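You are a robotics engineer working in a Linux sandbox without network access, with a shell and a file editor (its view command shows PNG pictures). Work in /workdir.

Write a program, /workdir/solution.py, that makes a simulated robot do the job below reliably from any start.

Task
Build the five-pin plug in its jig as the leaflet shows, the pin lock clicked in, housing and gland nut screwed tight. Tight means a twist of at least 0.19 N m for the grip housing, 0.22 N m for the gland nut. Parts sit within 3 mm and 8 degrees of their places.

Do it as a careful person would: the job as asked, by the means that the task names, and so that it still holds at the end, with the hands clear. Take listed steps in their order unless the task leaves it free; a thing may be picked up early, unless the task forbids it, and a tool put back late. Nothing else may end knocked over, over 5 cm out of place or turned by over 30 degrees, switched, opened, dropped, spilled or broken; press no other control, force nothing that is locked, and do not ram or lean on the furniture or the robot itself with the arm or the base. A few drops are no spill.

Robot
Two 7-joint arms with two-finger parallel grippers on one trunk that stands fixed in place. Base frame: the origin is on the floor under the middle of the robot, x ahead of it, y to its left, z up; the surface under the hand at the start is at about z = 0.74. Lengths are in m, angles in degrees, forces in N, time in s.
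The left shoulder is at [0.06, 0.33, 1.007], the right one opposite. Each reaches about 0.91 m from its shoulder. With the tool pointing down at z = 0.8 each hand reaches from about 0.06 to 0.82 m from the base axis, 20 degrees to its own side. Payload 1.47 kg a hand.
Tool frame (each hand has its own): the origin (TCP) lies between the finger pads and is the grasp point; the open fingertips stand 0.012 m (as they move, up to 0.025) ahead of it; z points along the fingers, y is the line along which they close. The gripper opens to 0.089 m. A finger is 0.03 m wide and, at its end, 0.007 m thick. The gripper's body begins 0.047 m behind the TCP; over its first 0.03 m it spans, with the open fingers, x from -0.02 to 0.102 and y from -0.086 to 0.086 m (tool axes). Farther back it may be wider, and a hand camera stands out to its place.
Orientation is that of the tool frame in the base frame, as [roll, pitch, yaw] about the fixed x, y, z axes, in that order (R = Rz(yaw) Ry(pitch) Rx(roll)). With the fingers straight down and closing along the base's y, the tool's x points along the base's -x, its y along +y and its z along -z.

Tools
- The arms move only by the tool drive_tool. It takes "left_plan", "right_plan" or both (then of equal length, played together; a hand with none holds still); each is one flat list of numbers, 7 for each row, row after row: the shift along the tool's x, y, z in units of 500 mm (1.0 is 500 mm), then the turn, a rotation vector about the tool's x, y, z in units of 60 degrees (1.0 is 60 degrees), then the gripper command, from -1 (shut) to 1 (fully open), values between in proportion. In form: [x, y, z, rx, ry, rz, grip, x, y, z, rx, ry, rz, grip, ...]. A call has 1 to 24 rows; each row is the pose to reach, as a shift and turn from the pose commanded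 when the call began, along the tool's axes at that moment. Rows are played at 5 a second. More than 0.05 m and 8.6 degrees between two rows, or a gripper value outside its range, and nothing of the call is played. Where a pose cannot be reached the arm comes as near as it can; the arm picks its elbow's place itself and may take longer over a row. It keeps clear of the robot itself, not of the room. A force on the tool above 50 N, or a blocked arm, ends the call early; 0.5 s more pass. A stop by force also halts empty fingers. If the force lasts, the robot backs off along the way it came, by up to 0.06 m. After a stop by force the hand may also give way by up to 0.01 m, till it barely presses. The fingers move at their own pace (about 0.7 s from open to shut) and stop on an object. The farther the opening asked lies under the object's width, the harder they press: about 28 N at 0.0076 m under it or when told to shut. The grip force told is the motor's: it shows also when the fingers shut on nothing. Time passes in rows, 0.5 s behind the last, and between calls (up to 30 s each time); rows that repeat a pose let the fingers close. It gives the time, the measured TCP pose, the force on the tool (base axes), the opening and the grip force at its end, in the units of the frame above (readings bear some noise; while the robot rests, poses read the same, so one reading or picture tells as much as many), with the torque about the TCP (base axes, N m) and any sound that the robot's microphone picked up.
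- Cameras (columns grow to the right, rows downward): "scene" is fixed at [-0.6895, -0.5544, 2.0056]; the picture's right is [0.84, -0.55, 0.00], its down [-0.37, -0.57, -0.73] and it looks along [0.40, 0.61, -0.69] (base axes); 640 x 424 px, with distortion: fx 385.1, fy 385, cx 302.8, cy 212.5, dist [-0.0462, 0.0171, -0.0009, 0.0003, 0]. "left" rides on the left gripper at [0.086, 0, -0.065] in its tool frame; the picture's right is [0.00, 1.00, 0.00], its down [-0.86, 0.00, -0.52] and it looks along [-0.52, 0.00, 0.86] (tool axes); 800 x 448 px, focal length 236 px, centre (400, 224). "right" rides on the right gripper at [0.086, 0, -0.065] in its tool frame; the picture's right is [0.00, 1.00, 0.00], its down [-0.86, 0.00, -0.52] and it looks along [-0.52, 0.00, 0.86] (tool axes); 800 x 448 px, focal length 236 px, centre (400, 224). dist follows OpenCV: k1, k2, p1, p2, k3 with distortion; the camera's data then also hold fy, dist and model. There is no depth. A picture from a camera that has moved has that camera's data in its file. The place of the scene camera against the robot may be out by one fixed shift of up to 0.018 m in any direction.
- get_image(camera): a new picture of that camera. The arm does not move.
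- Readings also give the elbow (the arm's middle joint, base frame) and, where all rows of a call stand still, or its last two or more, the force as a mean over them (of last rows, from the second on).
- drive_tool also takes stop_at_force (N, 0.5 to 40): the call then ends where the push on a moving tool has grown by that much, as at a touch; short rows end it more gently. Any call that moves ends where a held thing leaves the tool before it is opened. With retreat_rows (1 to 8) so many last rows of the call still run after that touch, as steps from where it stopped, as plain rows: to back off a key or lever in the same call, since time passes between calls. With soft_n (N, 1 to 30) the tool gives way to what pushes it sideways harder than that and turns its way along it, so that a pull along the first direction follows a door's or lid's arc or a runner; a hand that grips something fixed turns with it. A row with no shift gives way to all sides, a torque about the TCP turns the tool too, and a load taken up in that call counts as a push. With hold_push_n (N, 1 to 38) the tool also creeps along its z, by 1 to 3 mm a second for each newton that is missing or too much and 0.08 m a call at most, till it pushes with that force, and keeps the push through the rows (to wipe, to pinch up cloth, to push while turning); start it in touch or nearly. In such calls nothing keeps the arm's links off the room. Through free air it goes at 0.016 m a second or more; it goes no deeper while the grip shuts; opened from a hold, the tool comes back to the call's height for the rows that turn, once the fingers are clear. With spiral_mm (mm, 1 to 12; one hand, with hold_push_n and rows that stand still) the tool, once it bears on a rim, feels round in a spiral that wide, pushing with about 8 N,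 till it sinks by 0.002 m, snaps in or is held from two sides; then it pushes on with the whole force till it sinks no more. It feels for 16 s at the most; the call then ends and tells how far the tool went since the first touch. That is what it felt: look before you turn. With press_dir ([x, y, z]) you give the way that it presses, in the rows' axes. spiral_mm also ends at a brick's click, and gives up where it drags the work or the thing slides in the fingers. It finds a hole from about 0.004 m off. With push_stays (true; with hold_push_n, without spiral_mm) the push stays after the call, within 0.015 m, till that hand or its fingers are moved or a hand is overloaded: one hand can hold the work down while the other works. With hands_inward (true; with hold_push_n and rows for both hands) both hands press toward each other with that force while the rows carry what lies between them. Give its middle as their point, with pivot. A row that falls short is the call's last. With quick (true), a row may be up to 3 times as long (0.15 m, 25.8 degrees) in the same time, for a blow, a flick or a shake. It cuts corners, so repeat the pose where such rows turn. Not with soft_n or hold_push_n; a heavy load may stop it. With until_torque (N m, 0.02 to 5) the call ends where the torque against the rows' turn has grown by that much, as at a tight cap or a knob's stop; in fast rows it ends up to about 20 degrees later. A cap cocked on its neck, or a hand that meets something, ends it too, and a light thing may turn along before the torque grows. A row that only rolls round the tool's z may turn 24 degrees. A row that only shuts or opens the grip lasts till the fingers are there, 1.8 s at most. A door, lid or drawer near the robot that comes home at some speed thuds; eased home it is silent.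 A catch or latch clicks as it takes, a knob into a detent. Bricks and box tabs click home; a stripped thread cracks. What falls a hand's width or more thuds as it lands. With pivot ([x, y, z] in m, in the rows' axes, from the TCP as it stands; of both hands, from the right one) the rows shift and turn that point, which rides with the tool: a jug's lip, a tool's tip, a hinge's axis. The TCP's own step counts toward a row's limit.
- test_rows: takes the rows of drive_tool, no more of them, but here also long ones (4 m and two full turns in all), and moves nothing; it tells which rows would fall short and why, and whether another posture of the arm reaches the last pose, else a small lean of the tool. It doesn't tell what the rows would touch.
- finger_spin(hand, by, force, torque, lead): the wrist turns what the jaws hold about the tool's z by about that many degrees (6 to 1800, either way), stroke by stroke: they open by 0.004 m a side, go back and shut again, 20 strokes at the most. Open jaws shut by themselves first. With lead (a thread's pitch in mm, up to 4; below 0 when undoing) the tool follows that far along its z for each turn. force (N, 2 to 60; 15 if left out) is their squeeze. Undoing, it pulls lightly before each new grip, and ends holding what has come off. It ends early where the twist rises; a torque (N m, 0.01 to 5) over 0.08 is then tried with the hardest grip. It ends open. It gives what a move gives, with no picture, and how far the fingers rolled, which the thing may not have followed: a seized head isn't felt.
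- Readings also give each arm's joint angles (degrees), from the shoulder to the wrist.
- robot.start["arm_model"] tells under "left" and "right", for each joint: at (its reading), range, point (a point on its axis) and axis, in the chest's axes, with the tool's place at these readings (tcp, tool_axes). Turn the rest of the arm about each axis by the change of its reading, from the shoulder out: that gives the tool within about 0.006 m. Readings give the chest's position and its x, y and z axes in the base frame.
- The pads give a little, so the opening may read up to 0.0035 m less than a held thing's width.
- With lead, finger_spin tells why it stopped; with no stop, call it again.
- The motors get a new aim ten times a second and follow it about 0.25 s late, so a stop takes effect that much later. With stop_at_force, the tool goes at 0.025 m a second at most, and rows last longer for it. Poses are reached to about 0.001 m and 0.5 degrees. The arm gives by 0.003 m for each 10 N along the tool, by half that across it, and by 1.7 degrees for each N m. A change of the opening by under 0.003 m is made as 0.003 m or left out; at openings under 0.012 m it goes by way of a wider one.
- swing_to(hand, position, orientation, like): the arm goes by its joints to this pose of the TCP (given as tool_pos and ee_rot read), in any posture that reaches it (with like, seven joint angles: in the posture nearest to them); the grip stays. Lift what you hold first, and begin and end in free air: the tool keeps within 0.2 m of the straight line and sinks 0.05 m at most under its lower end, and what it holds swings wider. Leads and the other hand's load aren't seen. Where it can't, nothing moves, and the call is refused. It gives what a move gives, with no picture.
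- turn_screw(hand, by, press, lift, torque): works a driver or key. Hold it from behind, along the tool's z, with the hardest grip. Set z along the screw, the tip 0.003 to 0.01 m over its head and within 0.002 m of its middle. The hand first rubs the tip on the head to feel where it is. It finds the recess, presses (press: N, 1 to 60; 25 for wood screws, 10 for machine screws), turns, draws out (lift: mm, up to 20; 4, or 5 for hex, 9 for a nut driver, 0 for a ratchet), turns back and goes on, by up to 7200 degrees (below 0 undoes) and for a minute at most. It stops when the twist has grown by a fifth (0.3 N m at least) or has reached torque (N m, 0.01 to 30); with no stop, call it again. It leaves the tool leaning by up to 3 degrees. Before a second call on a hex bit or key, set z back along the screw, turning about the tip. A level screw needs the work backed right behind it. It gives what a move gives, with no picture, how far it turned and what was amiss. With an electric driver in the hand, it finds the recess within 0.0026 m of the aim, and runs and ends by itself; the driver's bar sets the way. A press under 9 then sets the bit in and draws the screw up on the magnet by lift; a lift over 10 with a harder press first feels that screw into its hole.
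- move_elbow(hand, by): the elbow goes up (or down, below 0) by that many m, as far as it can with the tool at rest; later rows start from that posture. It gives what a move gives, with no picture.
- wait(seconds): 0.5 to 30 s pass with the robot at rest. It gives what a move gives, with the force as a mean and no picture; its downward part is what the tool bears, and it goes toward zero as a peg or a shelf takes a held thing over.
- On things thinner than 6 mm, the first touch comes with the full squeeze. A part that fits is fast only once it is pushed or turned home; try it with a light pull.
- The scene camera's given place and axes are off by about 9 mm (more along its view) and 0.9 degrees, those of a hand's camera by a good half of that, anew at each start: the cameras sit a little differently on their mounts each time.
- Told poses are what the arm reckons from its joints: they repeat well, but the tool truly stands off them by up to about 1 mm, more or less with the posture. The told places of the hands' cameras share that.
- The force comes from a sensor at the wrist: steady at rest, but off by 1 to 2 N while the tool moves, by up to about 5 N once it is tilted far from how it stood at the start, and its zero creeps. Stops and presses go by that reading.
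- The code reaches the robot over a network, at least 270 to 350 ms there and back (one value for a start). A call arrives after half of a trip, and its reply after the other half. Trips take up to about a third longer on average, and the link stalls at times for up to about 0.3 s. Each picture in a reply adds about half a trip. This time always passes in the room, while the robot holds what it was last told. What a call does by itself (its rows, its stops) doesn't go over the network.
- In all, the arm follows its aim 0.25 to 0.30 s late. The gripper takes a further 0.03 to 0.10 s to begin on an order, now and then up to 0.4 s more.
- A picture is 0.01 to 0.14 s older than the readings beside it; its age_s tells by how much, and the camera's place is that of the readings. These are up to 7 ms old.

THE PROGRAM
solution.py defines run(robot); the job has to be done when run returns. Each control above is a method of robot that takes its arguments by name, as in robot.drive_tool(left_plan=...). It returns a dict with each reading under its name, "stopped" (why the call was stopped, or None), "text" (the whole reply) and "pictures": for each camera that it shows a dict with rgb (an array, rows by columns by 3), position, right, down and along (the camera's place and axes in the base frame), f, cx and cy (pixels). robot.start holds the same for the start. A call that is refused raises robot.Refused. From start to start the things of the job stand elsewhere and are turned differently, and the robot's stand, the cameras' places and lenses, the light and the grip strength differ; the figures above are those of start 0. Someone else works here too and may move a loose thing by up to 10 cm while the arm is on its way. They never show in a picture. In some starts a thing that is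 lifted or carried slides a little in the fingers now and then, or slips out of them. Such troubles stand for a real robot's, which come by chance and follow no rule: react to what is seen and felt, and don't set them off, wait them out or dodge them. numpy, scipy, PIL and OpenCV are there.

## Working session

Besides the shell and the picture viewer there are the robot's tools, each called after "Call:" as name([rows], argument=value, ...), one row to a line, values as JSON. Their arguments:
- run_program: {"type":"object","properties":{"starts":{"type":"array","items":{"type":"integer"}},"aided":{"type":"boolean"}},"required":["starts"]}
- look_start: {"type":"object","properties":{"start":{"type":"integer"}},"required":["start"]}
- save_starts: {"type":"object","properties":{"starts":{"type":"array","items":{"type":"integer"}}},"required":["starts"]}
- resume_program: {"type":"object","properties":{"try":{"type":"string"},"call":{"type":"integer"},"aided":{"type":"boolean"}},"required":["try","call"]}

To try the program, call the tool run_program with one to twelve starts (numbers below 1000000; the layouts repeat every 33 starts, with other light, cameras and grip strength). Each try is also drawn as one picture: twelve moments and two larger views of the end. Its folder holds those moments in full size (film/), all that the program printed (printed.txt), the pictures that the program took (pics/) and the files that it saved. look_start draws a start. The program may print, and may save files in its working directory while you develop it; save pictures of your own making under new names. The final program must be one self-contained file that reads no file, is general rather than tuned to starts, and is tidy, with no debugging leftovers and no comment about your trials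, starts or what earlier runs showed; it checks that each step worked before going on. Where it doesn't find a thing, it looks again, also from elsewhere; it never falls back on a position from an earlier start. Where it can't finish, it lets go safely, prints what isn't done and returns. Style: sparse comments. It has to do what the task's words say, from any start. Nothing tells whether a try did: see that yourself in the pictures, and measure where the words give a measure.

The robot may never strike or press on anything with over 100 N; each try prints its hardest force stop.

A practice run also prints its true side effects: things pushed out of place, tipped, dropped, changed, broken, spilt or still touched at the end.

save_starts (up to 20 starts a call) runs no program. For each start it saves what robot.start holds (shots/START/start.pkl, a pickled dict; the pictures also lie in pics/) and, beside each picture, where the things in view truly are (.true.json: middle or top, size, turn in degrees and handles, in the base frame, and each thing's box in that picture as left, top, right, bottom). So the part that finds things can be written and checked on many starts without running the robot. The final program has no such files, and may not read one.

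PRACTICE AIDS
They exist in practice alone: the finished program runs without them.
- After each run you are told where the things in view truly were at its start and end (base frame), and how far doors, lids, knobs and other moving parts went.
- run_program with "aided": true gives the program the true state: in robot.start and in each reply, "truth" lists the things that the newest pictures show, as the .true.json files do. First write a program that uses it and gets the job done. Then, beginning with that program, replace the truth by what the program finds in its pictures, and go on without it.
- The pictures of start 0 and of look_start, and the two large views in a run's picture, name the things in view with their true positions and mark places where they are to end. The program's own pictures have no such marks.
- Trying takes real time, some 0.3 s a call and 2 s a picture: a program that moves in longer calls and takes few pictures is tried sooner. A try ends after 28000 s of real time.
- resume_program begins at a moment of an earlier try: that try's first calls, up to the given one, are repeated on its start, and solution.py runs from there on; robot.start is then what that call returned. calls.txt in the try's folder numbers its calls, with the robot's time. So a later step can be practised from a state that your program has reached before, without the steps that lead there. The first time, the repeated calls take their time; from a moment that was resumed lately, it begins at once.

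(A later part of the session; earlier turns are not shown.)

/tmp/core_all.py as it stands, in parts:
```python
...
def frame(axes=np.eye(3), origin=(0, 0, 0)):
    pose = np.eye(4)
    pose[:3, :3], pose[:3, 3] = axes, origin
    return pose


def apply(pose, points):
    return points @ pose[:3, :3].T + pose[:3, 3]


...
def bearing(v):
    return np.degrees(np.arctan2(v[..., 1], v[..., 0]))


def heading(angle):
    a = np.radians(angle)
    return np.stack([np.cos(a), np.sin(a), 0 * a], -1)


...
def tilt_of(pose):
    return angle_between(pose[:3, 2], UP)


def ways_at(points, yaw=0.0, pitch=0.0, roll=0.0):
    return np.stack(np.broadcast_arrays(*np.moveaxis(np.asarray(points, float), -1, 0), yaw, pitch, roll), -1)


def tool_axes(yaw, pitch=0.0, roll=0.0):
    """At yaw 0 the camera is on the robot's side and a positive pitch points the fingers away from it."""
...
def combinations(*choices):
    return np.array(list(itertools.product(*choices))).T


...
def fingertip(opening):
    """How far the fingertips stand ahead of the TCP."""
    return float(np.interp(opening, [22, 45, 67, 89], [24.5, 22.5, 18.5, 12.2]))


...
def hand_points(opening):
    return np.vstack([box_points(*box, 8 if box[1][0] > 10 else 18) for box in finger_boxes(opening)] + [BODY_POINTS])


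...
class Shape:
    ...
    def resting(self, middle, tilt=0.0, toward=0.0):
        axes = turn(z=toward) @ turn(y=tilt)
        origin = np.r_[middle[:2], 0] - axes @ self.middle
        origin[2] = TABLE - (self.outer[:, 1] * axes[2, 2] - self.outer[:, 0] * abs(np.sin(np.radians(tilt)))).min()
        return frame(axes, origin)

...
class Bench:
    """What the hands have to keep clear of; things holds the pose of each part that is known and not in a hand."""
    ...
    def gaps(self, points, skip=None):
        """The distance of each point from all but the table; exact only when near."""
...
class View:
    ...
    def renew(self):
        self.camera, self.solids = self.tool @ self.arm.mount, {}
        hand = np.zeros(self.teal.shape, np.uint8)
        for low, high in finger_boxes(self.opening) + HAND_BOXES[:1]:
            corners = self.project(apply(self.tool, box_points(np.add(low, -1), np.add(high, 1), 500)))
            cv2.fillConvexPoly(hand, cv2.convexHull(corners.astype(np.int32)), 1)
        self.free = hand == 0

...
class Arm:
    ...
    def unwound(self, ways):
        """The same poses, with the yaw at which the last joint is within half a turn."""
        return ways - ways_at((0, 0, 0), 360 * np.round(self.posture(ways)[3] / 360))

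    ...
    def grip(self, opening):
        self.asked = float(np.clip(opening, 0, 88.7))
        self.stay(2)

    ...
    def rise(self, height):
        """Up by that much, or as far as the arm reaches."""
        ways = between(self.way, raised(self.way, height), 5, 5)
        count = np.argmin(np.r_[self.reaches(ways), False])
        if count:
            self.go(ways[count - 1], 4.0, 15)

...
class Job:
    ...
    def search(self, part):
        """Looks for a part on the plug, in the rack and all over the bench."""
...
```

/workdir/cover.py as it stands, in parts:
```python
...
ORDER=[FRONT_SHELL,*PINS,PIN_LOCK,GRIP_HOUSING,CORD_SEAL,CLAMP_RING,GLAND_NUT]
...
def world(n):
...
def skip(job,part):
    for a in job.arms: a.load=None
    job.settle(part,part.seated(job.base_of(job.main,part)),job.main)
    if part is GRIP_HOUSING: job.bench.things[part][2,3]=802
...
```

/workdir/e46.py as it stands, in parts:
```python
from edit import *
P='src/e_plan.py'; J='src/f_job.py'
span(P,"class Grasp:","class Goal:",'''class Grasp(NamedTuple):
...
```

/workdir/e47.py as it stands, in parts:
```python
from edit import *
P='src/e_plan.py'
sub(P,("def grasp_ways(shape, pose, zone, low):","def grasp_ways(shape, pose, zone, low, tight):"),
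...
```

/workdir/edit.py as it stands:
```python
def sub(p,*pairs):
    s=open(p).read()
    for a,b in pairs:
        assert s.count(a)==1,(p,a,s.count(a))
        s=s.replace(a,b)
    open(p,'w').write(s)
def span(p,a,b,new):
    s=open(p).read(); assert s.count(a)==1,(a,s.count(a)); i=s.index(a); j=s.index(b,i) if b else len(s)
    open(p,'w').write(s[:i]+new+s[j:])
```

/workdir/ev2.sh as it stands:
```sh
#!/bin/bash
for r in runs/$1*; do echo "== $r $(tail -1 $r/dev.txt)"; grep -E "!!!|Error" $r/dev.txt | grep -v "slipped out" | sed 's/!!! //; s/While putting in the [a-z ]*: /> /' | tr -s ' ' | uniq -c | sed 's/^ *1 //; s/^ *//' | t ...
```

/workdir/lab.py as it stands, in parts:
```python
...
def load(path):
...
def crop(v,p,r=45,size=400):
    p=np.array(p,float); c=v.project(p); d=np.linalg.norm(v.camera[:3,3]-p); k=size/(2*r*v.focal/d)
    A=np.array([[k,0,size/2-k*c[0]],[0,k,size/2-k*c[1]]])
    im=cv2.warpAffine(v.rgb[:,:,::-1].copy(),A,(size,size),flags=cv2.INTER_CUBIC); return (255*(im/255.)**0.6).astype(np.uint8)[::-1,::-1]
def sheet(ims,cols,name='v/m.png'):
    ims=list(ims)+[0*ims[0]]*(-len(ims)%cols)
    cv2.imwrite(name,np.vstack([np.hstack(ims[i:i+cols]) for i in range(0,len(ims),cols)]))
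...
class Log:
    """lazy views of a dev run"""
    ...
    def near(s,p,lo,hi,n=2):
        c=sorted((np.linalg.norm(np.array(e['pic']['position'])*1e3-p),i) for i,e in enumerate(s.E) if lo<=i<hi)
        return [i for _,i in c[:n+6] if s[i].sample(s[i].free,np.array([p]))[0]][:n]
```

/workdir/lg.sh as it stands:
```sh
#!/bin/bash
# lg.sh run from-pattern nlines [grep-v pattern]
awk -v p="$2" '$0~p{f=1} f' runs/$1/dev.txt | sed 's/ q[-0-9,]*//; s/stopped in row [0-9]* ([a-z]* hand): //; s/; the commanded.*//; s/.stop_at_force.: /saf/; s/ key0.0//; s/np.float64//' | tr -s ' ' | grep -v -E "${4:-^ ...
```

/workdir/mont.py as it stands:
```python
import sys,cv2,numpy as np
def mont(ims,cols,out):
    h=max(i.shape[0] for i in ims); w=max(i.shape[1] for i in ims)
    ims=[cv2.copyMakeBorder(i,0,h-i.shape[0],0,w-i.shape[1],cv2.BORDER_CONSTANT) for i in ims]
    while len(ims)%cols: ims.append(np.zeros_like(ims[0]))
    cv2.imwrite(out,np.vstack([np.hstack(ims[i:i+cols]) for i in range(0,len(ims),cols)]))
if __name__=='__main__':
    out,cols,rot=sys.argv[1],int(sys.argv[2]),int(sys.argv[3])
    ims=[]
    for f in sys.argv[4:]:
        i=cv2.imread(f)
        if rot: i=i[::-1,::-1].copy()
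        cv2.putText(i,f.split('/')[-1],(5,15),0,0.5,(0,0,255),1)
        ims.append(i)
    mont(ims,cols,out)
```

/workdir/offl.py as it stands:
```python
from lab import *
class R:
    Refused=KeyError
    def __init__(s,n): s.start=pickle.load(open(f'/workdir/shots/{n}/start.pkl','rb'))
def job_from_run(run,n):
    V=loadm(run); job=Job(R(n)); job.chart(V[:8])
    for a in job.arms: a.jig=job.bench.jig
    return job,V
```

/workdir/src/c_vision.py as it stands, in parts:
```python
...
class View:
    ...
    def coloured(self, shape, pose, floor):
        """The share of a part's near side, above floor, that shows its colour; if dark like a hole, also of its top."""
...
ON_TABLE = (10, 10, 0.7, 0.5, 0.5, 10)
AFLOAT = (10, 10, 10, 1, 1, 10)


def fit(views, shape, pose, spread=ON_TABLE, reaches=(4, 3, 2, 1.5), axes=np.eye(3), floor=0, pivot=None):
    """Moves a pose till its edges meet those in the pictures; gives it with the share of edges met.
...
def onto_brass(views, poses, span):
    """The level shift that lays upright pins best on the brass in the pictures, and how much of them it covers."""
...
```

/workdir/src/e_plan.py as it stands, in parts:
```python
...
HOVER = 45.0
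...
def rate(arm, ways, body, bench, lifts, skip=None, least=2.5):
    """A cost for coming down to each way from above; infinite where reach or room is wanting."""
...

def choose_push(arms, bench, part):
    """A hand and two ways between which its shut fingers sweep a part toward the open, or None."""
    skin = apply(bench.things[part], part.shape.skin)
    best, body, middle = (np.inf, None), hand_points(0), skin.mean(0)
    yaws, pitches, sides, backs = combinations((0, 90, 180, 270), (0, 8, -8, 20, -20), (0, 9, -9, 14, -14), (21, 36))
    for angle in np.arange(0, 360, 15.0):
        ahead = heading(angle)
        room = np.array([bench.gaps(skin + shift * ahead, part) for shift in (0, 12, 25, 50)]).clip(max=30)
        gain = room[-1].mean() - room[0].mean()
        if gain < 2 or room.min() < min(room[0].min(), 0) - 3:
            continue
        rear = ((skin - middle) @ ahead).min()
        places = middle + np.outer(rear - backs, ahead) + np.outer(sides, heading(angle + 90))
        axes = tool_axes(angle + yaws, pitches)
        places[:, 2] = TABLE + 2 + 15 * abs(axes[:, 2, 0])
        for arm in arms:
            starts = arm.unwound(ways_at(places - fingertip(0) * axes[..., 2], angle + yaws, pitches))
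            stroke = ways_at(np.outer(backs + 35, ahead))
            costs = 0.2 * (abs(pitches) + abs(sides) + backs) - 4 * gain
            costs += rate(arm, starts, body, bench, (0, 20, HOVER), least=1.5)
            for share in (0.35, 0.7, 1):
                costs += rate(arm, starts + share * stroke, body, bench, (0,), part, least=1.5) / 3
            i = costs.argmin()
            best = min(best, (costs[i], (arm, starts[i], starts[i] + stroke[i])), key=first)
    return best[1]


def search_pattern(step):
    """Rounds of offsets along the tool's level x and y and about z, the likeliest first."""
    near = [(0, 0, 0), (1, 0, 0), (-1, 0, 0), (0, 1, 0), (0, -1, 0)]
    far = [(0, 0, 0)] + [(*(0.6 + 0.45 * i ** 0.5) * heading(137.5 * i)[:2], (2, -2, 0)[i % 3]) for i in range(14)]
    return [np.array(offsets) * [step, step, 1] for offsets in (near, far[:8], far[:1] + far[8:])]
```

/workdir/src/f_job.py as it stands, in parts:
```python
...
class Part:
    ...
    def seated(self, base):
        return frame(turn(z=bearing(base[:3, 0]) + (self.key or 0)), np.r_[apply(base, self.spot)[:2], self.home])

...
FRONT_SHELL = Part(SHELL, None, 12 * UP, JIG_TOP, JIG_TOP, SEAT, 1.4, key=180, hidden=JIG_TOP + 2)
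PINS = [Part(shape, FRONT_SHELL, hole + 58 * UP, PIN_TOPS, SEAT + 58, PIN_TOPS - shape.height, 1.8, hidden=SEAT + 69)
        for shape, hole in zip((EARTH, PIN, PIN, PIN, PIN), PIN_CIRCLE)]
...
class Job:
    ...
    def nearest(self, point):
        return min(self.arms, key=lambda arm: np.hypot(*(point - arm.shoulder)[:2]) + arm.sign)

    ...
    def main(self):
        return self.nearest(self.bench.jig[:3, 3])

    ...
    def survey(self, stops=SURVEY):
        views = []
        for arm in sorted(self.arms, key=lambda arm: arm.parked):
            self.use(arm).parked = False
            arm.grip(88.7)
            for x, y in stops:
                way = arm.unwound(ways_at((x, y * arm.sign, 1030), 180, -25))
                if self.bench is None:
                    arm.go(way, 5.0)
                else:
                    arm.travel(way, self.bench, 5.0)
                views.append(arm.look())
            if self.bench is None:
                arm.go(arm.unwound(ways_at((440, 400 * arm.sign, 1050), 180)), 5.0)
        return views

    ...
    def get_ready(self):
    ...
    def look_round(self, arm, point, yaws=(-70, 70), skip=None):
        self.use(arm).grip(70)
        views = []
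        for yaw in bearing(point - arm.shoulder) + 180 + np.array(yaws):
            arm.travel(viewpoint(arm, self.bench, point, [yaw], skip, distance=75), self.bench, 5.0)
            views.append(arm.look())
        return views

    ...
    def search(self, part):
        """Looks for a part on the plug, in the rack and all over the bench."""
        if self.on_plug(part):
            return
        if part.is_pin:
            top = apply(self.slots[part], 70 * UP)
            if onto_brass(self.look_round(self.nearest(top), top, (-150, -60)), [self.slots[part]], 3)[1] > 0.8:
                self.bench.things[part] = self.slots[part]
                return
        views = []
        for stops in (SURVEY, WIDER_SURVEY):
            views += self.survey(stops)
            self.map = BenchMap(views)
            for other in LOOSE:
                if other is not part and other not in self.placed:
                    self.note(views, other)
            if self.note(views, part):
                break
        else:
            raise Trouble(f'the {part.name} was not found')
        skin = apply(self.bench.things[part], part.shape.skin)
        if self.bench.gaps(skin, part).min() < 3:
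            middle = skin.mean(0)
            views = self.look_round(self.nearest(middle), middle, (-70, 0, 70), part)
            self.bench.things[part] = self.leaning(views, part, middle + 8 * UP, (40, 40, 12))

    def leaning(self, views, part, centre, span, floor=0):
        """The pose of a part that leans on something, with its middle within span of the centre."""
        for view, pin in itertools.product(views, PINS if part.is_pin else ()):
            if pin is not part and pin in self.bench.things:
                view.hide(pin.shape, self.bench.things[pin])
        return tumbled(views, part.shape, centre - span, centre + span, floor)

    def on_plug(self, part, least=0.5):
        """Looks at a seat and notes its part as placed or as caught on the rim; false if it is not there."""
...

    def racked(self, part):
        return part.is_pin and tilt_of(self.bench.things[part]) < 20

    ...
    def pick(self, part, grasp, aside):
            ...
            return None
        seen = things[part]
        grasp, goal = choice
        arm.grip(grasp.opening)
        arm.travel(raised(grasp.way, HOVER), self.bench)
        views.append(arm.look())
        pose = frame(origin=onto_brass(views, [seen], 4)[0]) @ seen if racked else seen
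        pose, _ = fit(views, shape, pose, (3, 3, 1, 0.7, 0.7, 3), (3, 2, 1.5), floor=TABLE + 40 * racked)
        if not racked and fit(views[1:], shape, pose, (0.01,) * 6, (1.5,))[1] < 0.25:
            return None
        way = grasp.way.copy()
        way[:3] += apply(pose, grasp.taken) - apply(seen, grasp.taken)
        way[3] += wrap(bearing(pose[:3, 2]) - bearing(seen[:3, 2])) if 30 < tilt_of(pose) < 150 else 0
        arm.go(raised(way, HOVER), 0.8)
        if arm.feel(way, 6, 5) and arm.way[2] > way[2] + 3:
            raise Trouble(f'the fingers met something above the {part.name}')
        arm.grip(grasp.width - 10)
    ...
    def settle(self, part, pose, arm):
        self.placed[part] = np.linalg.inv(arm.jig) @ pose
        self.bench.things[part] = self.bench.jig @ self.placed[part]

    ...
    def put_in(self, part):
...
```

Call:
run_program(starts=[107,110,111,112], aided=true)

```text
start 107: the program ran to its end; ended at 1382 s after 661 calls; force stops 0; side effects: none; picture: runs/042_start107/film.png
truly, at the start (base frame, m): front shell middle [0.48, -0.052, 0.774], turned -173.0 degrees; brass pin middle [0.7, 0.17, 0.783], turned -90.0 degrees; brass pin middle [0.7, 0.14, 0.783], turned -90.0 degrees; green-banded earth pin middle [0.7, 0.11, 0.785], turned -90.0 degrees; brass pin middle [0.7, 0.08, 0.783], turned -90.0 degrees; brass pin middle [0.7, 0.05, 0.783], turned -90.0 degrees; cord seal middle [0.659, 0.009, 0.75], turned -37.0 degrees; clamp ring middle [0.506, -0.15, 0.747], turned 162.0 degrees; pin lock middle [0.481, -0.437, 0.76], turned -173.0 degrees; grip housing middle [0.592, -0.27, 0.766], turned 111.0 degrees; gland nut middle [0.756, -0.197, 0.756], turned 36.0 degrees; two-way adapter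 middle [0.568, 0.771, 0.749], turned 10.0 degrees
truly, at the end (base frame, m): front shell middle [0.628, -0.1, 0.786], turned -90.0 degrees; brass pin middle [0.626, -0.086, 0.797], turned -78.0 degrees; brass pin middle [0.643, -0.092, 0.797], turned -40.0 degrees; green-banded earth pin middle [0.701, 0.109, 0.786], turned -74.0 degrees; brass pin middle [0.643, -0.109, 0.797], turned -138.0 degrees; brass pin middle [0.626, -0.115, 0.797], turned -41.0 degrees; cord seal middle [0.659, 0.009, 0.75], turned -37.0 degrees; clamp ring middle [0.506, -0.15, 0.747], turned 162.0 degrees; pin lock middle [0.481, -0.437, 0.76], turned -173.0 degrees; grip housing middle [0.592, -0.27, 0.766], turned 111.0 degrees; gland nut middle [0.756, -0.197, 0.756], turned 36.0 degrees; two-way adapter middle [0.568, 0.771, 0.749], turned 10.0 degrees
truly, parts that move: brown mailer right inner wall turns from 90 (shut) to 0 (open) degrees: 0 at the start, 0 to 0 on the way, 0 at the end

start 110: the program ran to its end; ended at 1572 s after 730 calls; force stops 0; side effects: none; picture: runs/042_start110/film.png
truly, at the start (base frame, m): front shell middle [0.749, 0.092, 0.774], turned -2.0 degrees; brass pin middle [0.7, 0.27, 0.783], turned -90.0 degrees; brass pin middle [0.7, 0.24, 0.783], turned -90.0 degrees; green-banded earth pin middle [0.7, 0.21, 0.785], turned -90.0 degrees; brass pin middle [0.7, 0.18, 0.783], turned -90.0 degrees; brass pin middle [0.7, 0.15, 0.783], turned -90.0 degrees; cord seal middle [0.748, -0.23, 0.75], turned 52.0 degrees; clamp ring middle [0.521, -0.118, 0.747], turned -132.0 degrees; pin lock middle [0.418, -0.138, 0.76], turned -118.0 degrees; grip housing middle [0.636, -0.214, 0.766], turned -146.0 degrees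; gland nut middle [0.763, -0.145, 0.756], turned 133.0 degrees
truly, at the end (base frame, m): front shell middle [0.628, 0.0, 0.786], turned -90.0 degrees; brass pin middle [0.625, 0.015, 0.797], turned -54.0 degrees; brass pin middle [0.698, 0.227, 0.803], turned -43.0 degrees; green-banded earth pin middle [0.615, 0.001, 0.795], turned -41.0 degrees; brass pin middle [0.642, -0.008, 0.797], turned 85.0 degrees; brass pin middle [0.626, -0.014, 0.797], turned -60.0 degrees; cord seal middle [0.748, -0.23, 0.75], turned 52.0 degrees; clamp ring middle [0.521, -0.118, 0.747], turned -132.0 degrees; pin lock middle [0.418, -0.138, 0.76], turned -118.0 degrees; grip housing middle [0.636, -0.214, 0.766], turned -146.0 degrees; gland nut middle [0.763, -0.145, 0.756], turned 133.0 degrees; scrap tray middle [0.64, -0.68, 0.755], turned -90.0 degrees

start 111: the program ran to its end; ended at 1570 s after 620 calls; force stops 0; side effects: none; picture: runs/042_start111/film.png
truly, at the start (base frame, m): front shell middle [0.533, 0.228, 0.774], turned -144.0 degrees; brass pin middle [0.7, 0.27, 0.783], turned -90.0 degrees; brass pin middle [0.7, 0.24, 0.783], turned -90.0 degrees; green-banded earth pin middle [0.7, 0.21, 0.785], turned -90.0 degrees; brass pin middle [0.7, 0.18, 0.783], turned -90.0 degrees; brass pin middle [0.7, 0.15, 0.783], turned -90.0 degrees; cord seal middle [0.543, -0.248, 0.75], turned -62.0 degrees; clamp ring middle [0.583, -0.386, 0.747], turned -119.0 degrees; pin lock middle [0.47, -0.195, 0.76], turned 18.0 degrees; grip housing middle [0.698, -0.324, 0.766], turned 23.0 degrees; gland nut middle [0.56, -0.132, 0.756], turned -116.0 degrees
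truly, at the end (base frame, m): front shell middle [0.628, 0.0, 0.786], turned -90.0 degrees; brass pin middle [0.626, 0.014, 0.797], turned -96.0 degrees; brass pin middle [0.676, 0.202, 0.745], turned -174.0 degrees; green-banded earth pin middle [0.615, 0.0, 0.795], turned 25.0 degrees; brass pin middle [0.643, -0.009, 0.797], turned -71.0 degrees; brass pin middle [0.625, -0.015, 0.797], turned -57.0 degrees; cord seal middle [0.543, -0.248, 0.75], turned -62.0 degrees; clamp ring middle [0.583, -0.386, 0.747], turned -119.0 degrees; pin lock middle [0.47, -0.195, 0.76], turned 18.0 degrees; grip housing middle [0.698, -0.324, 0.766], turned 23.0 degrees; gland nut middle [0.56, -0.132, 0.756], turned -116.0 degrees; scrap tray middle [0.64, -0.68, 0.755], turned -90.0 degrees

start 112: the program ran to its end; ended at 1071 s after 492 calls; force stops 0; side effects: none; picture: runs/042_start112/film.png
truly, at the start (base frame, m): front shell middle [0.471, -0.012, 0.774], turned -32.0 degrees; brass pin middle [0.7, 0.22, 0.783], turned -90.0 degrees; brass pin middle [0.7, 0.19, 0.783], turned -90.0 degrees; green-banded earth pin middle [0.7, 0.16, 0.785], turned -90.0 degrees; brass pin middle [0.7, 0.13, 0.783], turned -90.0 degrees; brass pin middle [0.7, 0.1, 0.783], turned -90.0 degrees; cord seal middle [0.769, 0.052, 0.75], turned 55.0 degrees; clamp ring middle [0.741, -0.426, 0.747], turned -77.0 degrees; pin lock middle [0.586, 0.156, 0.76], turned 162.0 degrees; grip housing middle [0.738, -0.277, 0.766], turned 3.0 degrees; gland nut middle [0.594, -0.227, 0.756], turned -28.0 degrees
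truly, at the end (base frame, m): front shell middle [0.628, -0.05, 0.786], turned -89.0 degrees; brass pin middle [0.626, -0.036, 0.797], turned -93.0 degrees; brass pin middle [0.643, -0.041, 0.797], turned -133.0 degrees; green-banded earth pin middle [0.615, -0.05, 0.795], turned -14.0 degrees; brass pin middle [0.643, -0.059, 0.797], turned -155.0 degrees; brass pin middle [0.626, -0.065, 0.797], turned -57.0 degrees; cord seal middle [0.769, 0.052, 0.75], turned 55.0 degrees; clamp ring middle [0.741, -0.426, 0.747], turned -77.0 degrees; pin lock middle [0.586, 0.157, 0.76], turned 162.0 degrees; grip housing middle [0.738, -0.277, 0.766], turned 3.0 degrees; gland nut middle [0.594, -0.227, 0.756], turned -28.0 degrees; two-way adapter middle [0.568, 0.821, 0.749], turned 10.0 degrees; scrap tray middle [0.64, -0.73, 0.755], turned -90.0 degrees
```

```bash
cd /workdir; ./ev2.sh 042
```

```text
== runs/042_start107 real 565
earth pin [ 46. 153. 194.];→[ 66. 202. 66.] tilt 15 yaw -63.0 #29;7 > the earth pin was not found;GAVE UP putting in the earth pin
brass pin [ -6. -13. 182.];> the fingers met something above the brass pin;→[ 12. -9. 142.] tilt 0 yaw -110.0 #204
brass pin [ 10. -8. 155.];→[ 12. 8. 143.] tilt 1 yaw -40.0 #209
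brass pin [ 11. 9. 155.];→[ -4. 15. 143.] tilt 0 yaw -110.0 #214
brass pin [ -5. 15. 156.];

== runs/042_start110 real 621
earth pin [-15. -1. 193.];→[-15. -0. 55.] tilt 0 yaw -41.0 #30
brass pin [ 44. 95. 162.];→[ -4. -13. 142.] tilt 1 yaw -68.0 #41
brass pin [ 13. -7. 189.];→[114. 73. 5.] tilt 86 yaw 154.0 #46
brass pin [ 54. 175. 152.];→[ 68. 228. 63.] tilt 23 yaw -43.0 #69;7 > the brass pin was not found;GAVE UP putting in the brass pin
brass pin [ -4. 14. 182.];→[ 68. 227. 63.] tilt 24 yaw -43.0 #233;

== runs/042_start111 real 760
earth pin [-14. -1. 188.];→[-15. -0. 55.] tilt 0 yaw 26.0 #30
brass pin [ 70. 149. 151.];→[ -5. -16. 143.] tilt 1 yaw -59.0 #41
brass pin [ 13. -9. 156.]
brass pin [ 11. 8. 189.];→[ 46. 202. 5.] tilt 86 yaw -174.0 #51;7 > the brass pin cannot be reached;GAVE UP putting in the brass pin
brass pin [ 51. 206. 147.];→[ 71. 271. 43.] tilt 3 yaw -75.0 #172;

== runs/042_start112 real 441
earth pin [ -2. 30. 194.];→[-26. 166. 6.] tilt 86 yaw -115.0 #32;> the earth pin was not gripped;> the left arm does not reach its goal
brass pin [ -5. -14. 155.]
brass pin [ 31. 55. 172.];→[40. 75. 14.] tilt 71 yaw -171.0 #81
brass pin [ 11. 10. 182.]
brass pin [ 51. 207. 147.];→[ -4. 14. 144.] tilt 2 yaw -75.0 #121;
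```

```bash
cd /workdir; ./lg.sh 042_start111 'LANDED brass pin . 46' 75 '^ \. |colour|fit' | head -30; cat > t44.py <<'EOF'
from lab import *
ims=[]
for run,c,lo,hi in (('042_start107',[696,102,800],29,40),('042_start110',[698,228,800],69,80),('042_start111',[676,202,750],51,75)):
    L=Log(run); ids=L.near(np.array(c,float),lo,hi,4); print(run,ids)
    for i in ids:
        im=crop(L[i],c,70,380).copy(); cv2.putText(im,f'{i}',(4,16),0,0.5,(0,255,255),1); ims.append(im)
sheet(ims,4)
EOF
python3 t44.py
```

```text
!!! LANDED brass pin [ 46. 202. 5.] tilt 86 yaw -174.0 #51
 > ONPLUG brass pin False NOT PLACED
 brass 2 1 [3. 3.] 0.03
 > t467.4 survey 
 > t525.9 make_room 
!!! While putting in the brass pin: the brass pin cannot be reached
 > t548.9 recover 
 > t563.0 put_in =========== brass pin
 > t563.0 on_plug brass pin
 > ONPLUG brass pin False NOT PLACED
 brass 2 1 [3. 3.] 0.02
 > t605.9 survey 
 > t667.7 make_room 
!!! While putting in the brass pin: the brass pin cannot be reached
 > t691.4 recover 
 > t707.1 put_in =========== brass pin
 > t707.1 on_plug brass pin
 > ONPLUG brass pin False NOT PLACED
 brass 2 1 [3. 3.] 0.02
 > t750.8 survey 
 > t812.7 make_room 
!!! While putting in the brass pin: the brass pin cannot be reached
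 > t840.1 recover 
 > t863.0 put_in =========== brass pin
 > t863.0 on_plug brass pin
 > ONPLUG brass pin False NOT PLACED
 brass 2 1 [3. 3.] 0.03
 > t905.5 survey 
 > t963.9 make_room 
!!! While putting in the brass pin: the brass pin cannot be reached
042_start107 [33, 32, 29, 36]
042_start110 [73, 72, 69, 76]
042_start111 [65, 64, 67, 66]
```

View /workdir/v/m.png

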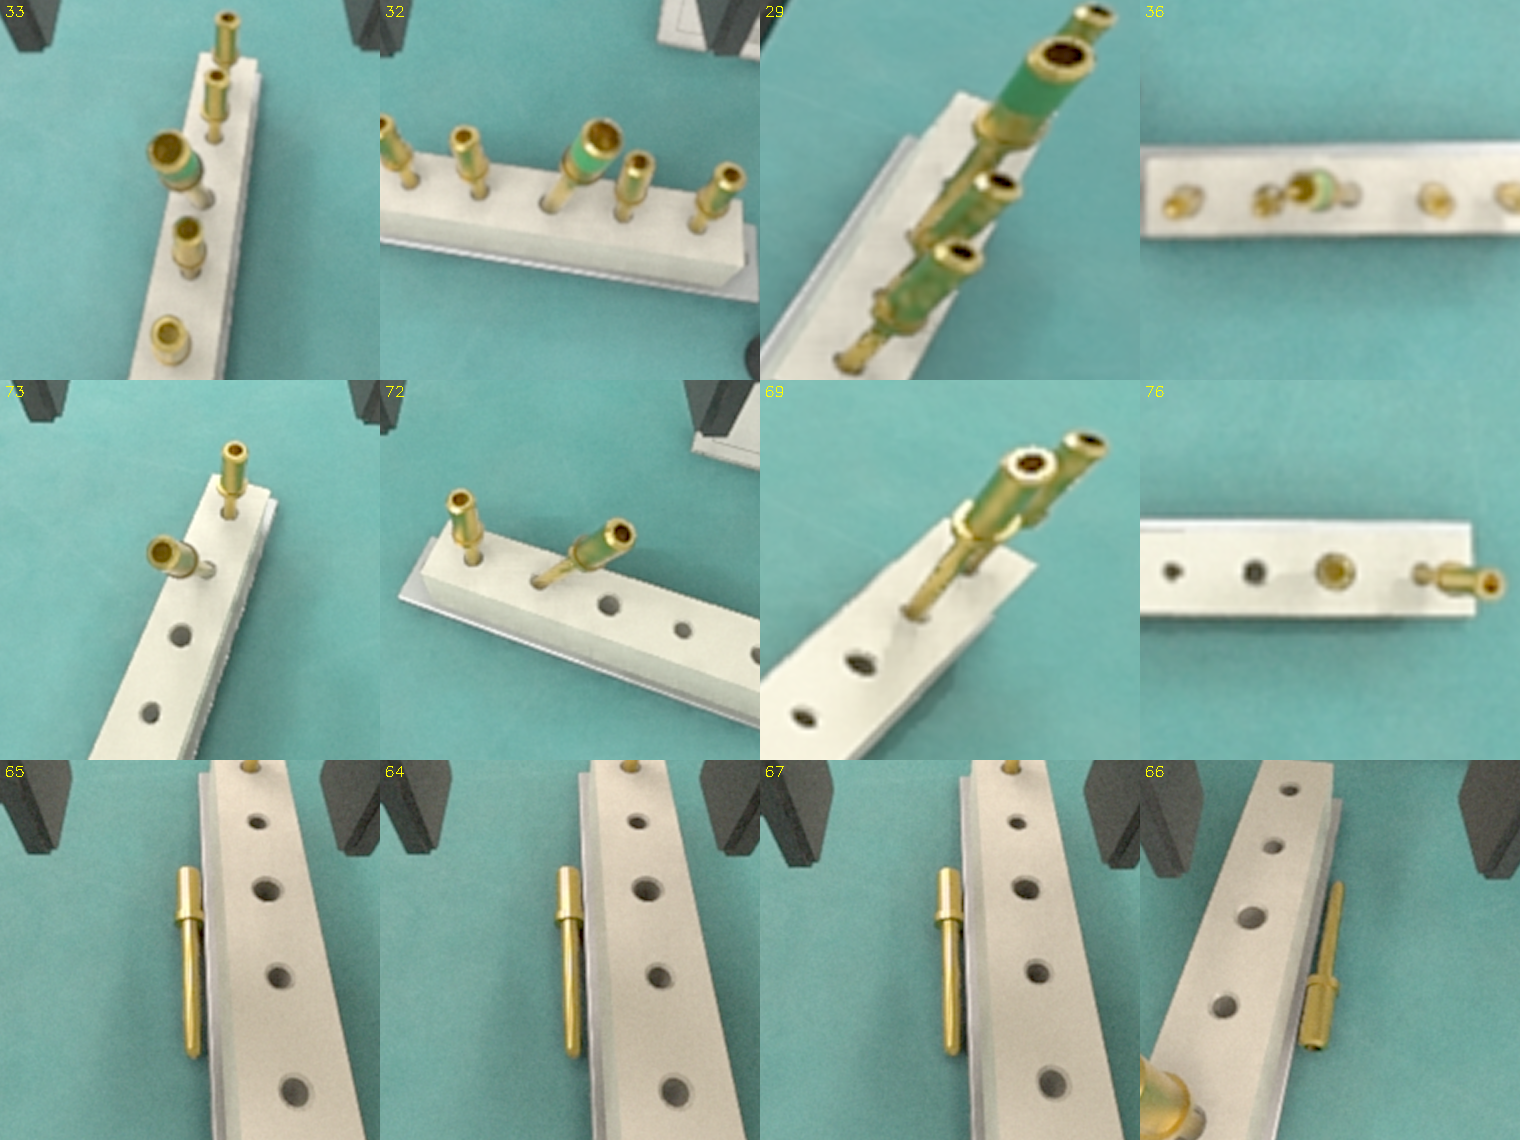

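```bash
cd /workdir; cat > e48.py <<'EOF'
from edit import *
P='src/e_plan.py'; J='src/f_job.py'
span(P,"def choose_push(","def search_pattern",'''def choose_push(arms, bench, part):
    """A hand and two ways between which its shut fingers sweep a part toward the open, or None."""
    skin, shifts = apply(bench.things[part], part.shape.skin), np.arange(0, 210, 12.0)
    best, body, middle = (np.inf, None), hand_points(0), skin.mean(0)
    yaws, pitches, sides, backs = combinations((0, 90, 180, 270), (0, 8, -8, 20, -20), (0, 9, -9, 15, -15), (21, 36))
    for angle in bearing(bench.rack[:3, 0]) + np.arange(0, 360, 15.0):
        ahead = heading(angle)
        room = np.array([bench.gaps(skin + shift * ahead, part) for shift in shifts]).clip(max=30)
        passable = np.minimum.accumulate(room.min(1)) > min(room[0].min(), 0) - 3
        gain, length = max(zip(passable * (shifts > 40) * (room.mean(1) - room[0].mean() - 0.04 * shifts), shifts))
        if gain <= 0:
            continue
        rear = ((skin - middle) @ ahead).min()
        places = middle + np.outer(rear - backs, ahead) + np.outer(sides, heading(angle + 90))
        axes = tool_axes(angle + yaws, pitches)
        places[:, 2] = TABLE + 2 + 15 * abs(axes[:, 2, 0])
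        stroke, shares = ways_at(np.outer(backs + length - 13, ahead)), np.linspace(0, 1, int(length / 20) + 2)[1:]
        for arm in arms:
            starts = arm.unwound(ways_at(places - fingertip(0) * axes[..., 2], angle + yaws, pitches))
            costs = 0.2 * (abs(pitches) + abs(sides) + backs) - 4 * gain
            costs += rate(arm, starts, body, bench, (0, 20, HOVER), least=1.5)
            for share in shares:
                alive = np.isfinite(costs)
                costs[alive] += rate(arm, (starts + share * stroke)[alive], body, bench, (0,), part, 1.5) / len(shares)
            i = costs.argmin()
            best = min(best, (costs[i], (arm, starts[i], starts[i] + stroke[i])), key=first)
    return best[1]


''')
span(J,"        if self.on_plug(part):\n            return\n","        views = []\n        for stops",'''        if self.on_plug(part) or (part.is_pin and self.on_rack(part)):
            return
''')
sub(J,("    def racked(self, part):",'''    def on_rack(self, part):
        """Looks for a pin in its slot or caught on the rack; false if it is not there."""
        pose = self.slots[part]
        top = apply(pose, 70 * UP)
        views = self.look_round(self.nearest(top), top, (-150, -60))
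        if onto_brass(views, [pose], 3)[1] < 0.8:
            views += self.look_round(self.nearest(top), top, (20,))
            pose = self.leaning(views, part, top - 20 * UP, (35, 70, 30), TABLE + 37)
            share = fit(views, part.shape, pose, FIXED, (1.5,), floor=TABLE + 37)[1]
            if share < 0.45 or min(view.coloured(part.shape, pose, TABLE + 37) for view in views) < 0.6:
                return False
        self.bench.things[part] = pose
        return True

    def racked(self, part):'''),("(0.01,) * 6","FIXED"))
sub('src/c_vision.py',("AFLOAT = (10, 10, 10, 1, 1, 10)\n","AFLOAT = (10, 10, 10, 1, 1, 10)\nFIXED = (0.01,) * 6\n"))
EOF
PYTHONPATH=. python3 e48.py; cat > t45.py <<'EOF'
from cover import *
import re
# every logged look at a slot after a loss
for f in sorted(glob.glob('runs/0[2-4]*/dev.txt')):
    run=f.split('/')[1]; L=None
    if not any(l.startswith('    brass 2 1 ') for l in open(f)) or run[:3]<'027': continue
    try: E=pickle.load(open(f'runs/{run}/log.pkl','rb'))['log']
    except Exception: continue
    seen=set()
    for i in range(1,len(E)-2):
        if E[i]['tag']=='on_plug' and E[i-1].get('on_plug') and not E[i-1]['on_plug'][1] and 1<=E[i-1]['on_plug'][0]<=5 and E[i-1]['on_plug'][0] not in seen:
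            k=E[i-1]['on_plug'][0]; seen.add(k); part=ORDER[k]; L=L or Log(run); views=[L[i],L[i+1]]
            jig=E[i-1]['on_plug'][3]; jig=np.r_[np.round(jig[:2,3]/50)*50+[0,0],740]; jig[0]=630 if E[i-1]['on_plug'][3][0,3]<655 else 680
            job=Job(R(0)); job.bench=Bench(frame(origin=jig),frame(origin=jig+[70,210,0]),frame(origin=(1000,0,740)))
            job.slots={p:job.bench.rack@frame(origin=(0,30*s-60,6)) for p,s in zip(PINS,(2,0,1,3,4))}
            job.bench.things={p:job.slots[p] for p in PINS[k:] if p is not part}
            top=apply(job.slots[part],70*UP)
            c=onto_brass(views,[job.slots[part]],3)[1]
            pose=job.leaning(views,part,top-20*UP,(35,70,30),TABLE+37)
            share=fit(views,part.shape,pose,FIXED,(1.5,),floor=TABLE+37)[1]; col=[v.coloured(part.shape,pose,TABLE+37) for v in views]
            T=[t for v in views for t in v.truth if t['name'].endswith(' pin')]; m=apply(pose,part.shape.middle)
            t=min(T,key=lambda t:np.linalg.norm(np.array(t['centre'])*1e3-m))
            print(run,i,k,'slot %.2f share %.2f'%(c,share),np.round(col,2),np.round(m-top),round(tilt_of(pose)),'err',np.round(m-np.array(t['centre'])*1e3,1),t['tilt'],flush=True)
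EOF
OMP_NUM_THREADS=1 timeout 570 python3 t45.py
```

```text
027_start7 46 4 slot 0.99 share 0.80 [1. 1.] [  1.   1. -33.] 2 err [1.  0.5 0.3] 2
028_start1 46 1 slot 0.08 share 0.57 [0.08 0.  ] [ -5.   2. -63.] 18 err [ -5.5 -27.6 -29.6] 0
028_start1 70 3 slot 0.03 share 0.34 [0.79 0.  ] [-17. -90.  -8.] 116 err [-23.9  20.4  62.5] 86
028_start5 74 2 slot 0.06 share 0.47 [0.   0.82] [-45. -43. -34.] 122 err [16.1 -6.2 37.5] 86
028_start8 61 1 slot 0.09 share 0.50 [0. 1.] [ 26. -48. -62.] 169 err [-1.2 15.8  8.2] 86
028_start8 128 2 slot 0.08 share 0.57 [0.  0.6] [ 25. -18. -53.] 122 err [ -2.3 -13.7  17.4] 86
028_start8 156 4 slot 0.07 share 0.33 [0.   0.87] [ 22. -84.   5.] 35 err [-4.6 10.3 75.2] 86
030_start16 38 1 slot 0.02 share 0.21 [0.   0.53] [-65. -65. -18.] 24 err [-64.6  -5.3  15.1] 0
030_start17 38 1 slot 0.00 share 0.21 [0.   0.96] [-46. -15. -45.] 121 err [ 11.2 -12.4  25.4] 86
030_start17 57 2 slot 0.01 share 0.41 [0. 0.] [ -1.   1. -45.] 22 err [ -1.2 -28.9 -12.2] 0
030_start18 43 2 slot 0.02 share 0.47 [0.95 0.  ] [  2. -93. -47.] 159 err [18.5 10.4 14.4] 107
034_start17 45 2 slot 0.01 share 0.34 [0. 1.] [ 26. -76. -55.] 121 err [ 3.6 -3.3 16.3] 86
035_start18 45 2 slot 0.02 share 0.55 [0.82 0.  ] [  9. -40. -58.] 16 err [18.9 11.4 13.4] 86
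035_start19 49 3 slot 0.00 share 0.20 [0. 0.] [-32. -11.   3.] 23 err [-31.7 -70.8  35.7] 0
042_start107 32 1 slot 0.70 share 0.59 [0.98 0.7 ] [ -1.  -8. -12.] 15 err [ 2.8 -0.4 -1.6] 15
042_start107 200 3 slot 0.99 share 0.72 [1. 1.] [  0.  -0. -33.] 1 err [ 0.3 -0.2 -0.2] 0
042_start110 37 2 slot 0.99 share 0.75 [1. 1.] [  2.   0. -32.] 1 err [0.9 1.1 0.8] 2
042_start110 49 3 slot 0.02 share 0.54 [0. 0.] [ 20. -83. -52.] 120 err [-24.1  24.2  18.9] 86
042_start110 72 4 slot 0.26 share 0.69 [0.94 0.84] [ -3. -11. -13.] 24 err [-0.7  1.1  0.2] 23
042_start111 37 2 slot 0.99 share 0.50 [1.   0.81] [ -2.   1. -20.] 10 err [-1.2 -0.4 12.7] 2
042_start111 54 4 slot 0.03 share 0.00 [0. 0.] [-24. -37. -72.] 93 err [ 0.2  0.6 -0.6] 86
042_start111 175 5 slot 0.99 share 0.68 [1. 1.] [  1.   1. -33.] 3 err [0.4 0.  0.1] 3
042_start112 35 1 slot 0.01 share 0.51 [0.44 0.8 ] [-64. -54. -42.] 168 err [ 32.4 -10.3  27.9] 86
042_start112 84 3 slot 0.02 share 0.24 [0.64 0.  ] [-37. -87. -34.] 82 err [-6.8 18.5 28.5] 71
042_start112 117 5 slot 0.99 share 0.68 [1. 1.] [ -1.   1. -33.] 3 err [0.5 0.3 0.4] 2
```

```bash
cd /workdir; cat > e49.py <<'EOF'
from edit import *
J='src/f_job.py'
sub(J,("if onto_brass(views, [pose], 3)[1] < 0.8:","if onto_brass(views, [pose], 3)[1] < 0.9:"),("for view in views) < 0.6:","for view in views) < 0.55:"),
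("return part.is_pin and tilt_of(self.bench.things[part]) < 20","return part.is_pin and tilt_of(self.bench.things[part]) < 40"))
EOF
PYTHONPATH=. python3 e49.py; cat > exp8.py <<'EOF'
"""resume in the middle of the pins"""
from devrun import *
import devrun
def patch(job,spy,log):
    os_=Job.steps
    def catch_up(s):
        for a in s.arms: a.grip(80); a.rise(60)
        s.get_ready(); j=s.bench.jig[:3,3]
        s.bench.rack=frame(origin=np.r_[j[:2]+[70,210],740])
        s.slots={p:s.bench.rack@frame(origin=(0,30*k-60,6)) for p,k in zip(PINS,(2,0,1,3,4))}
        s.bench.things.update(s.slots); s.settle(FRONT_SHELL,FRONT_SHELL.seated(s.main.jig),s.main)
        for p in PINS:
            if not s.on_plug(p): break
        s.todo=p
    Job.steps=lambda s:[('catch up',partial(catch_up,s)),('pin',lambda:s.put_in(s.todo))]
def run(robot): devrun.run(robot,patch)
EOF
printf "import sys; sys.path.insert(0,'/workdir')\nfrom exp8 import run\n" > solution.py
for x in "107 earth.pin...46" "110 brass.pin...54" "111 brass.pin...11....8"; do set -- $x; t=$(grep -A6 "INJECT $2" runs/042_start$1/dev.txt | grep -m1 -o "t[0-9.]* recover" | tr -d 'a-z '); echo $1 $t; awk -v t=$t '$2>=t-0.05{print; exit}' runs/042_start$1/calls.txt; done
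```

```text
107 196.3
99 196.3 s drive_tool
110 600.1
278 600.1 s drive_tool
111 422.2
200 422.2 s drive_tool
```

Call:
resume_program(try="runs/042_start107", call=99, aided=true)

```text
start 107: the program ran to its end; ended at 437 s after 113 calls; force stops 0; side effects: none; picture: runs/043_start107/film.png
truly, at the start (base frame, m): front shell middle [0.48, -0.052, 0.774], turned -173.0 degrees; brass pin middle [0.7, 0.17, 0.783], turned -90.0 degrees; brass pin middle [0.7, 0.14, 0.783], turned -90.0 degrees; green-banded earth pin middle [0.7, 0.11, 0.785], turned -90.0 degrees; brass pin middle [0.7, 0.08, 0.783], turned -90.0 degrees; brass pin middle [0.7, 0.05, 0.783], turned -90.0 degrees; cord seal middle [0.659, 0.009, 0.75], turned -37.0 degrees; clamp ring middle [0.506, -0.15, 0.747], turned 162.0 degrees; pin lock middle [0.481, -0.437, 0.76], turned -173.0 degrees; grip housing middle [0.592, -0.27, 0.766], turned 111.0 degrees; gland nut middle [0.756, -0.197, 0.756], turned 36.0 degrees; two-way adapter middle [0.568, 0.771, 0.749], turned 10.0 degrees
truly, at the end (base frame, m): front shell middle [0.628, -0.1, 0.786], turned -90.0 degrees; brass pin middle [0.7, 0.17, 0.783], turned -90.0 degrees; brass pin middle [0.7, 0.14, 0.783], turned -90.0 degrees; green-banded earth pin middle [0.615, -0.101, 0.795], turned -2.0 degrees; brass pin middle [0.7, 0.08, 0.783], turned -90.0 degrees; brass pin middle [0.7, 0.05, 0.783], turned -90.0 degrees; cord seal middle [0.659, 0.009, 0.75], turned -37.0 degrees; clamp ring middle [0.506, -0.15, 0.747], turned 162.0 degrees; pin lock middle [0.481, -0.437, 0.76], turned -173.0 degrees; grip housing middle [0.592, -0.27, 0.766], turned 111.0 degrees; gland nut middle [0.756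, -0.197, 0.756], turned 36.0 degrees; two-way adapter middle [0.568, 0.771, 0.749], turned 10.0 degrees
```

Call:
resume_program(try="runs/042_start111", call=200, aided=true)

```text
start 111: the program ran to its end; ended at 1259 s after 436 calls; force stops 0; side effects: none; picture: runs/044_start111/film.png
truly, at the start (base frame, m): front shell middle [0.533, 0.228, 0.774], turned -144.0 degrees; brass pin middle [0.7, 0.27, 0.783], turned -90.0 degrees; brass pin middle [0.7, 0.24, 0.783], turned -90.0 degrees; green-banded earth pin middle [0.7, 0.21, 0.785], turned -90.0 degrees; brass pin middle [0.7, 0.18, 0.783], turned -90.0 degrees; brass pin middle [0.7, 0.15, 0.783], turned -90.0 degrees; cord seal middle [0.543, -0.248, 0.75], turned -62.0 degrees; clamp ring middle [0.583, -0.386, 0.747], turned -119.0 degrees; pin lock middle [0.47, -0.195, 0.76], turned 18.0 degrees; grip housing middle [0.698, -0.324, 0.766], turned 23.0 degrees; gland nut middle [0.56, -0.132, 0.756], turned -116.0 degrees
truly, at the end (base frame, m): front shell middle [0.628, -0.001, 0.786], turned -90.0 degrees; brass pin middle [0.7, 0.27, 0.783], turned -90.0 degrees; brass pin middle [0.676, 0.202, 0.745], turned -174.0 degrees; green-banded earth pin middle [0.615, -0.001, 0.795], turned 25.0 degrees; brass pin middle [0.643, -0.01, 0.797], turned -71.0 degrees; brass pin middle [0.625, -0.015, 0.797], turned -57.0 degrees; cord seal middle [0.543, -0.248, 0.75], turned -62.0 degrees; clamp ring middle [0.583, -0.386, 0.747], turned -119.0 degrees; pin lock middle [0.47, -0.195, 0.76], turned 18.0 degrees; grip housing middle [0.698, -0.324, 0.766], turned 23.0 degrees; gland nut middle [0.56, -0.132, 0.756], turned -116.0 degrees; scrap tray middle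 [0.64, -0.68, 0.755], turned -90.0 degrees
```

Call:
resume_program(try="runs/042_start110", call=278, aided=true)

```text
start 110: the program ran to its end; ended at 870 s after 125 calls; force stops 0; side effects: none; picture: runs/045_start110/film.png
truly, at the start (base frame, m): front shell middle [0.749, 0.092, 0.774], turned -2.0 degrees; brass pin middle [0.7, 0.27, 0.783], turned -90.0 degrees; brass pin middle [0.7, 0.24, 0.783], turned -90.0 degrees; green-banded earth pin middle [0.7, 0.21, 0.785], turned -90.0 degrees; brass pin middle [0.7, 0.18, 0.783], turned -90.0 degrees; brass pin middle [0.7, 0.15, 0.783], turned -90.0 degrees; cord seal middle [0.748, -0.23, 0.75], turned 52.0 degrees; clamp ring middle [0.521, -0.118, 0.747], turned -132.0 degrees; pin lock middle [0.418, -0.138, 0.76], turned -118.0 degrees; grip housing middle [0.636, -0.214, 0.766], turned -146.0 degrees; gland nut middle [0.763, -0.145, 0.756], turned 133.0 degrees
truly, at the end (base frame, m): front shell middle [0.628, 0.0, 0.786], turned -90.0 degrees; brass pin middle [0.7, 0.27, 0.783], turned -90.0 degrees; brass pin middle [0.642, 0.009, 0.797], turned -53.0 degrees; green-banded earth pin middle [0.615, 0.0, 0.795], turned -41.0 degrees; brass pin middle [0.642, -0.009, 0.797], turned 85.0 degrees; brass pin middle [0.626, -0.014, 0.797], turned -61.0 degrees; cord seal middle [0.748, -0.23, 0.75], turned 52.0 degrees; clamp ring middle [0.521, -0.118, 0.747], turned -132.0 degrees; pin lock middle [0.418, -0.138, 0.76], turned -118.0 degrees; grip housing middle [0.636, -0.214, 0.766], turned -146.0 degrees; gland nut middle [0.763, -0.145, 0.756], turned 133.0 degrees; scrap tray middle [0.64, -0.68, 0.755], turned -90.0 degrees
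```

```bash
cd /workdir; ./ev2.sh 044; ./lg.sh 044_start111 'put_in ====' 400 '^ \. |colour' | grep -v "^ fit.*share 0.[0-5]" | tail -n +8 | head -24; cat > t46.py <<'EOF'
from cover import *
job=world(12); job.bench.jig=frame(origin=(630,0,740)); job.bench.rack=frame(origin=(700,210,740)); job.bench.things={}
for a in job.arms: a.jig=job.bench.jig
for p in ORDER[:4]: skip(job,p)
job.bench.things[PINS[4]]=job.bench.rack@frame(origin=(0,60,6)); part=PINS[3]
for x in (676,677,675,674):
    job.bench.things[part]=PIN.resting([x,202],86,96)
    skin=apply(job.bench.things[part],PIN.skin); t=time.time()
    r=choose_push(job.arms,job.bench,part); print(x,job.bench.gaps(skin,part).min(),r and (r[0].side,r[1],r[2]),time.time()-t)
EOF
python3 t46.py
```

```text
== runs/044_start111 real 301
8 While catch up: the left camera could not be calibrated on the jig;Not done: catch up, pin;

676 -2.3444367142551528 ('left', array([ 660.61,  147.39,  768.35, -270.  ,   -8.  ,    0.  ]), array([ 660.61,  323.39,  768.35, -270.  ,   -8.  ,    0.  ])) 0.9907526969909668
677 -3.1061243396171676 ('left', array([ 661.61,  147.39,  768.35, -270.  ,   -8.  ,    0.  ]), array([ 661.61,  323.39,  768.35, -270.  ,   -8.  ,    0.  ])) 1.0996026992797852
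675 -1.3444367142551528 ('left', array([ 659.61,  143.98,  766.5 , -180.  ,    0.  ,    0.  ]), array([ 659.61,  319.98,  766.5 , -180.  ,    0.  ,    0.  ])) 1.188931941986084
674 -0.34443671425515276 ('left', array([ 658.61,  143.98,  766.5 , -180.  ,    0.  ,    0.  ]), array([ 658.61,  319.98,  766.5 , -180.  ,    0.  ,    0.  ])) 1.2899377346038818
```

```bash
cd /workdir; cat > t47.py <<'EOF'
import glob,re,numpy as np
out=[]
for f in sorted(glob.glob('runs/0[2-4]*/dev.txt')):
    cur={}; 
    for l in open(f):
        if 'calibrate' in l and '> t' in l: cur={}
        m=re.search(r'fit jig v1 #(\d+) share ([\d.]+)',l)
        if m and cur is not None: cur[m[1]]=max(cur.get(m[1],0),float(m[2]))
        if ('MOUNT' in l or 'could not be' in l) and cur: out.append((sorted(cur.values())[-4],f.split('/')[1],sorted(cur.values()))); cur=None
        if 'sort_pins' in l: break
out.sort(); print(len(out))
for o in out[:22]:
    if o[1][:3]!='044' or o is out[0]: print(o)
print(np.median([o[0] for o in out]))
EOF
python3 t47.py
```

```text
118
(0.38, '044_start111', [0.3, 0.34, 0.38, 0.65, 0.69, 0.74])
(0.61, '043_start107', [0.58, 0.6, 0.61, 0.68, 0.69, 0.73])
(0.63, '045_start110', [0.39, 0.48, 0.63, 0.63, 0.68, 0.72])
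(0.65, '045_start110', [0.61, 0.65, 0.65, 0.65, 0.69, 0.7])
(0.68, '033_start30', [0.42, 0.66, 0.68, 0.75, 0.77, 0.82])
(0.68, '043_start107', [0.65, 0.67, 0.68, 0.69, 0.7, 0.77])
(0.74, '034_start17', [0.72, 0.73, 0.74, 0.75, 0.77, 0.83])
0.8
```

```bash
cd /workdir; cat >> exp8.py <<'EOF'
RUN,JIGAT='042_start111',(630,0,740)
E=pickle.load(open(f'/workdir/runs/{RUN}/log.pkl','rb'))['log']; M={e['side']:e['mount'] for e in E}; del E
def cal(s,arm,far):
    arm.mount=M[arm.side]; arm.jig=frame(origin=JIGAT)
    for v in far: v.renew()
Job.calibrate=cal
EOF
```

```text
(no output)
```

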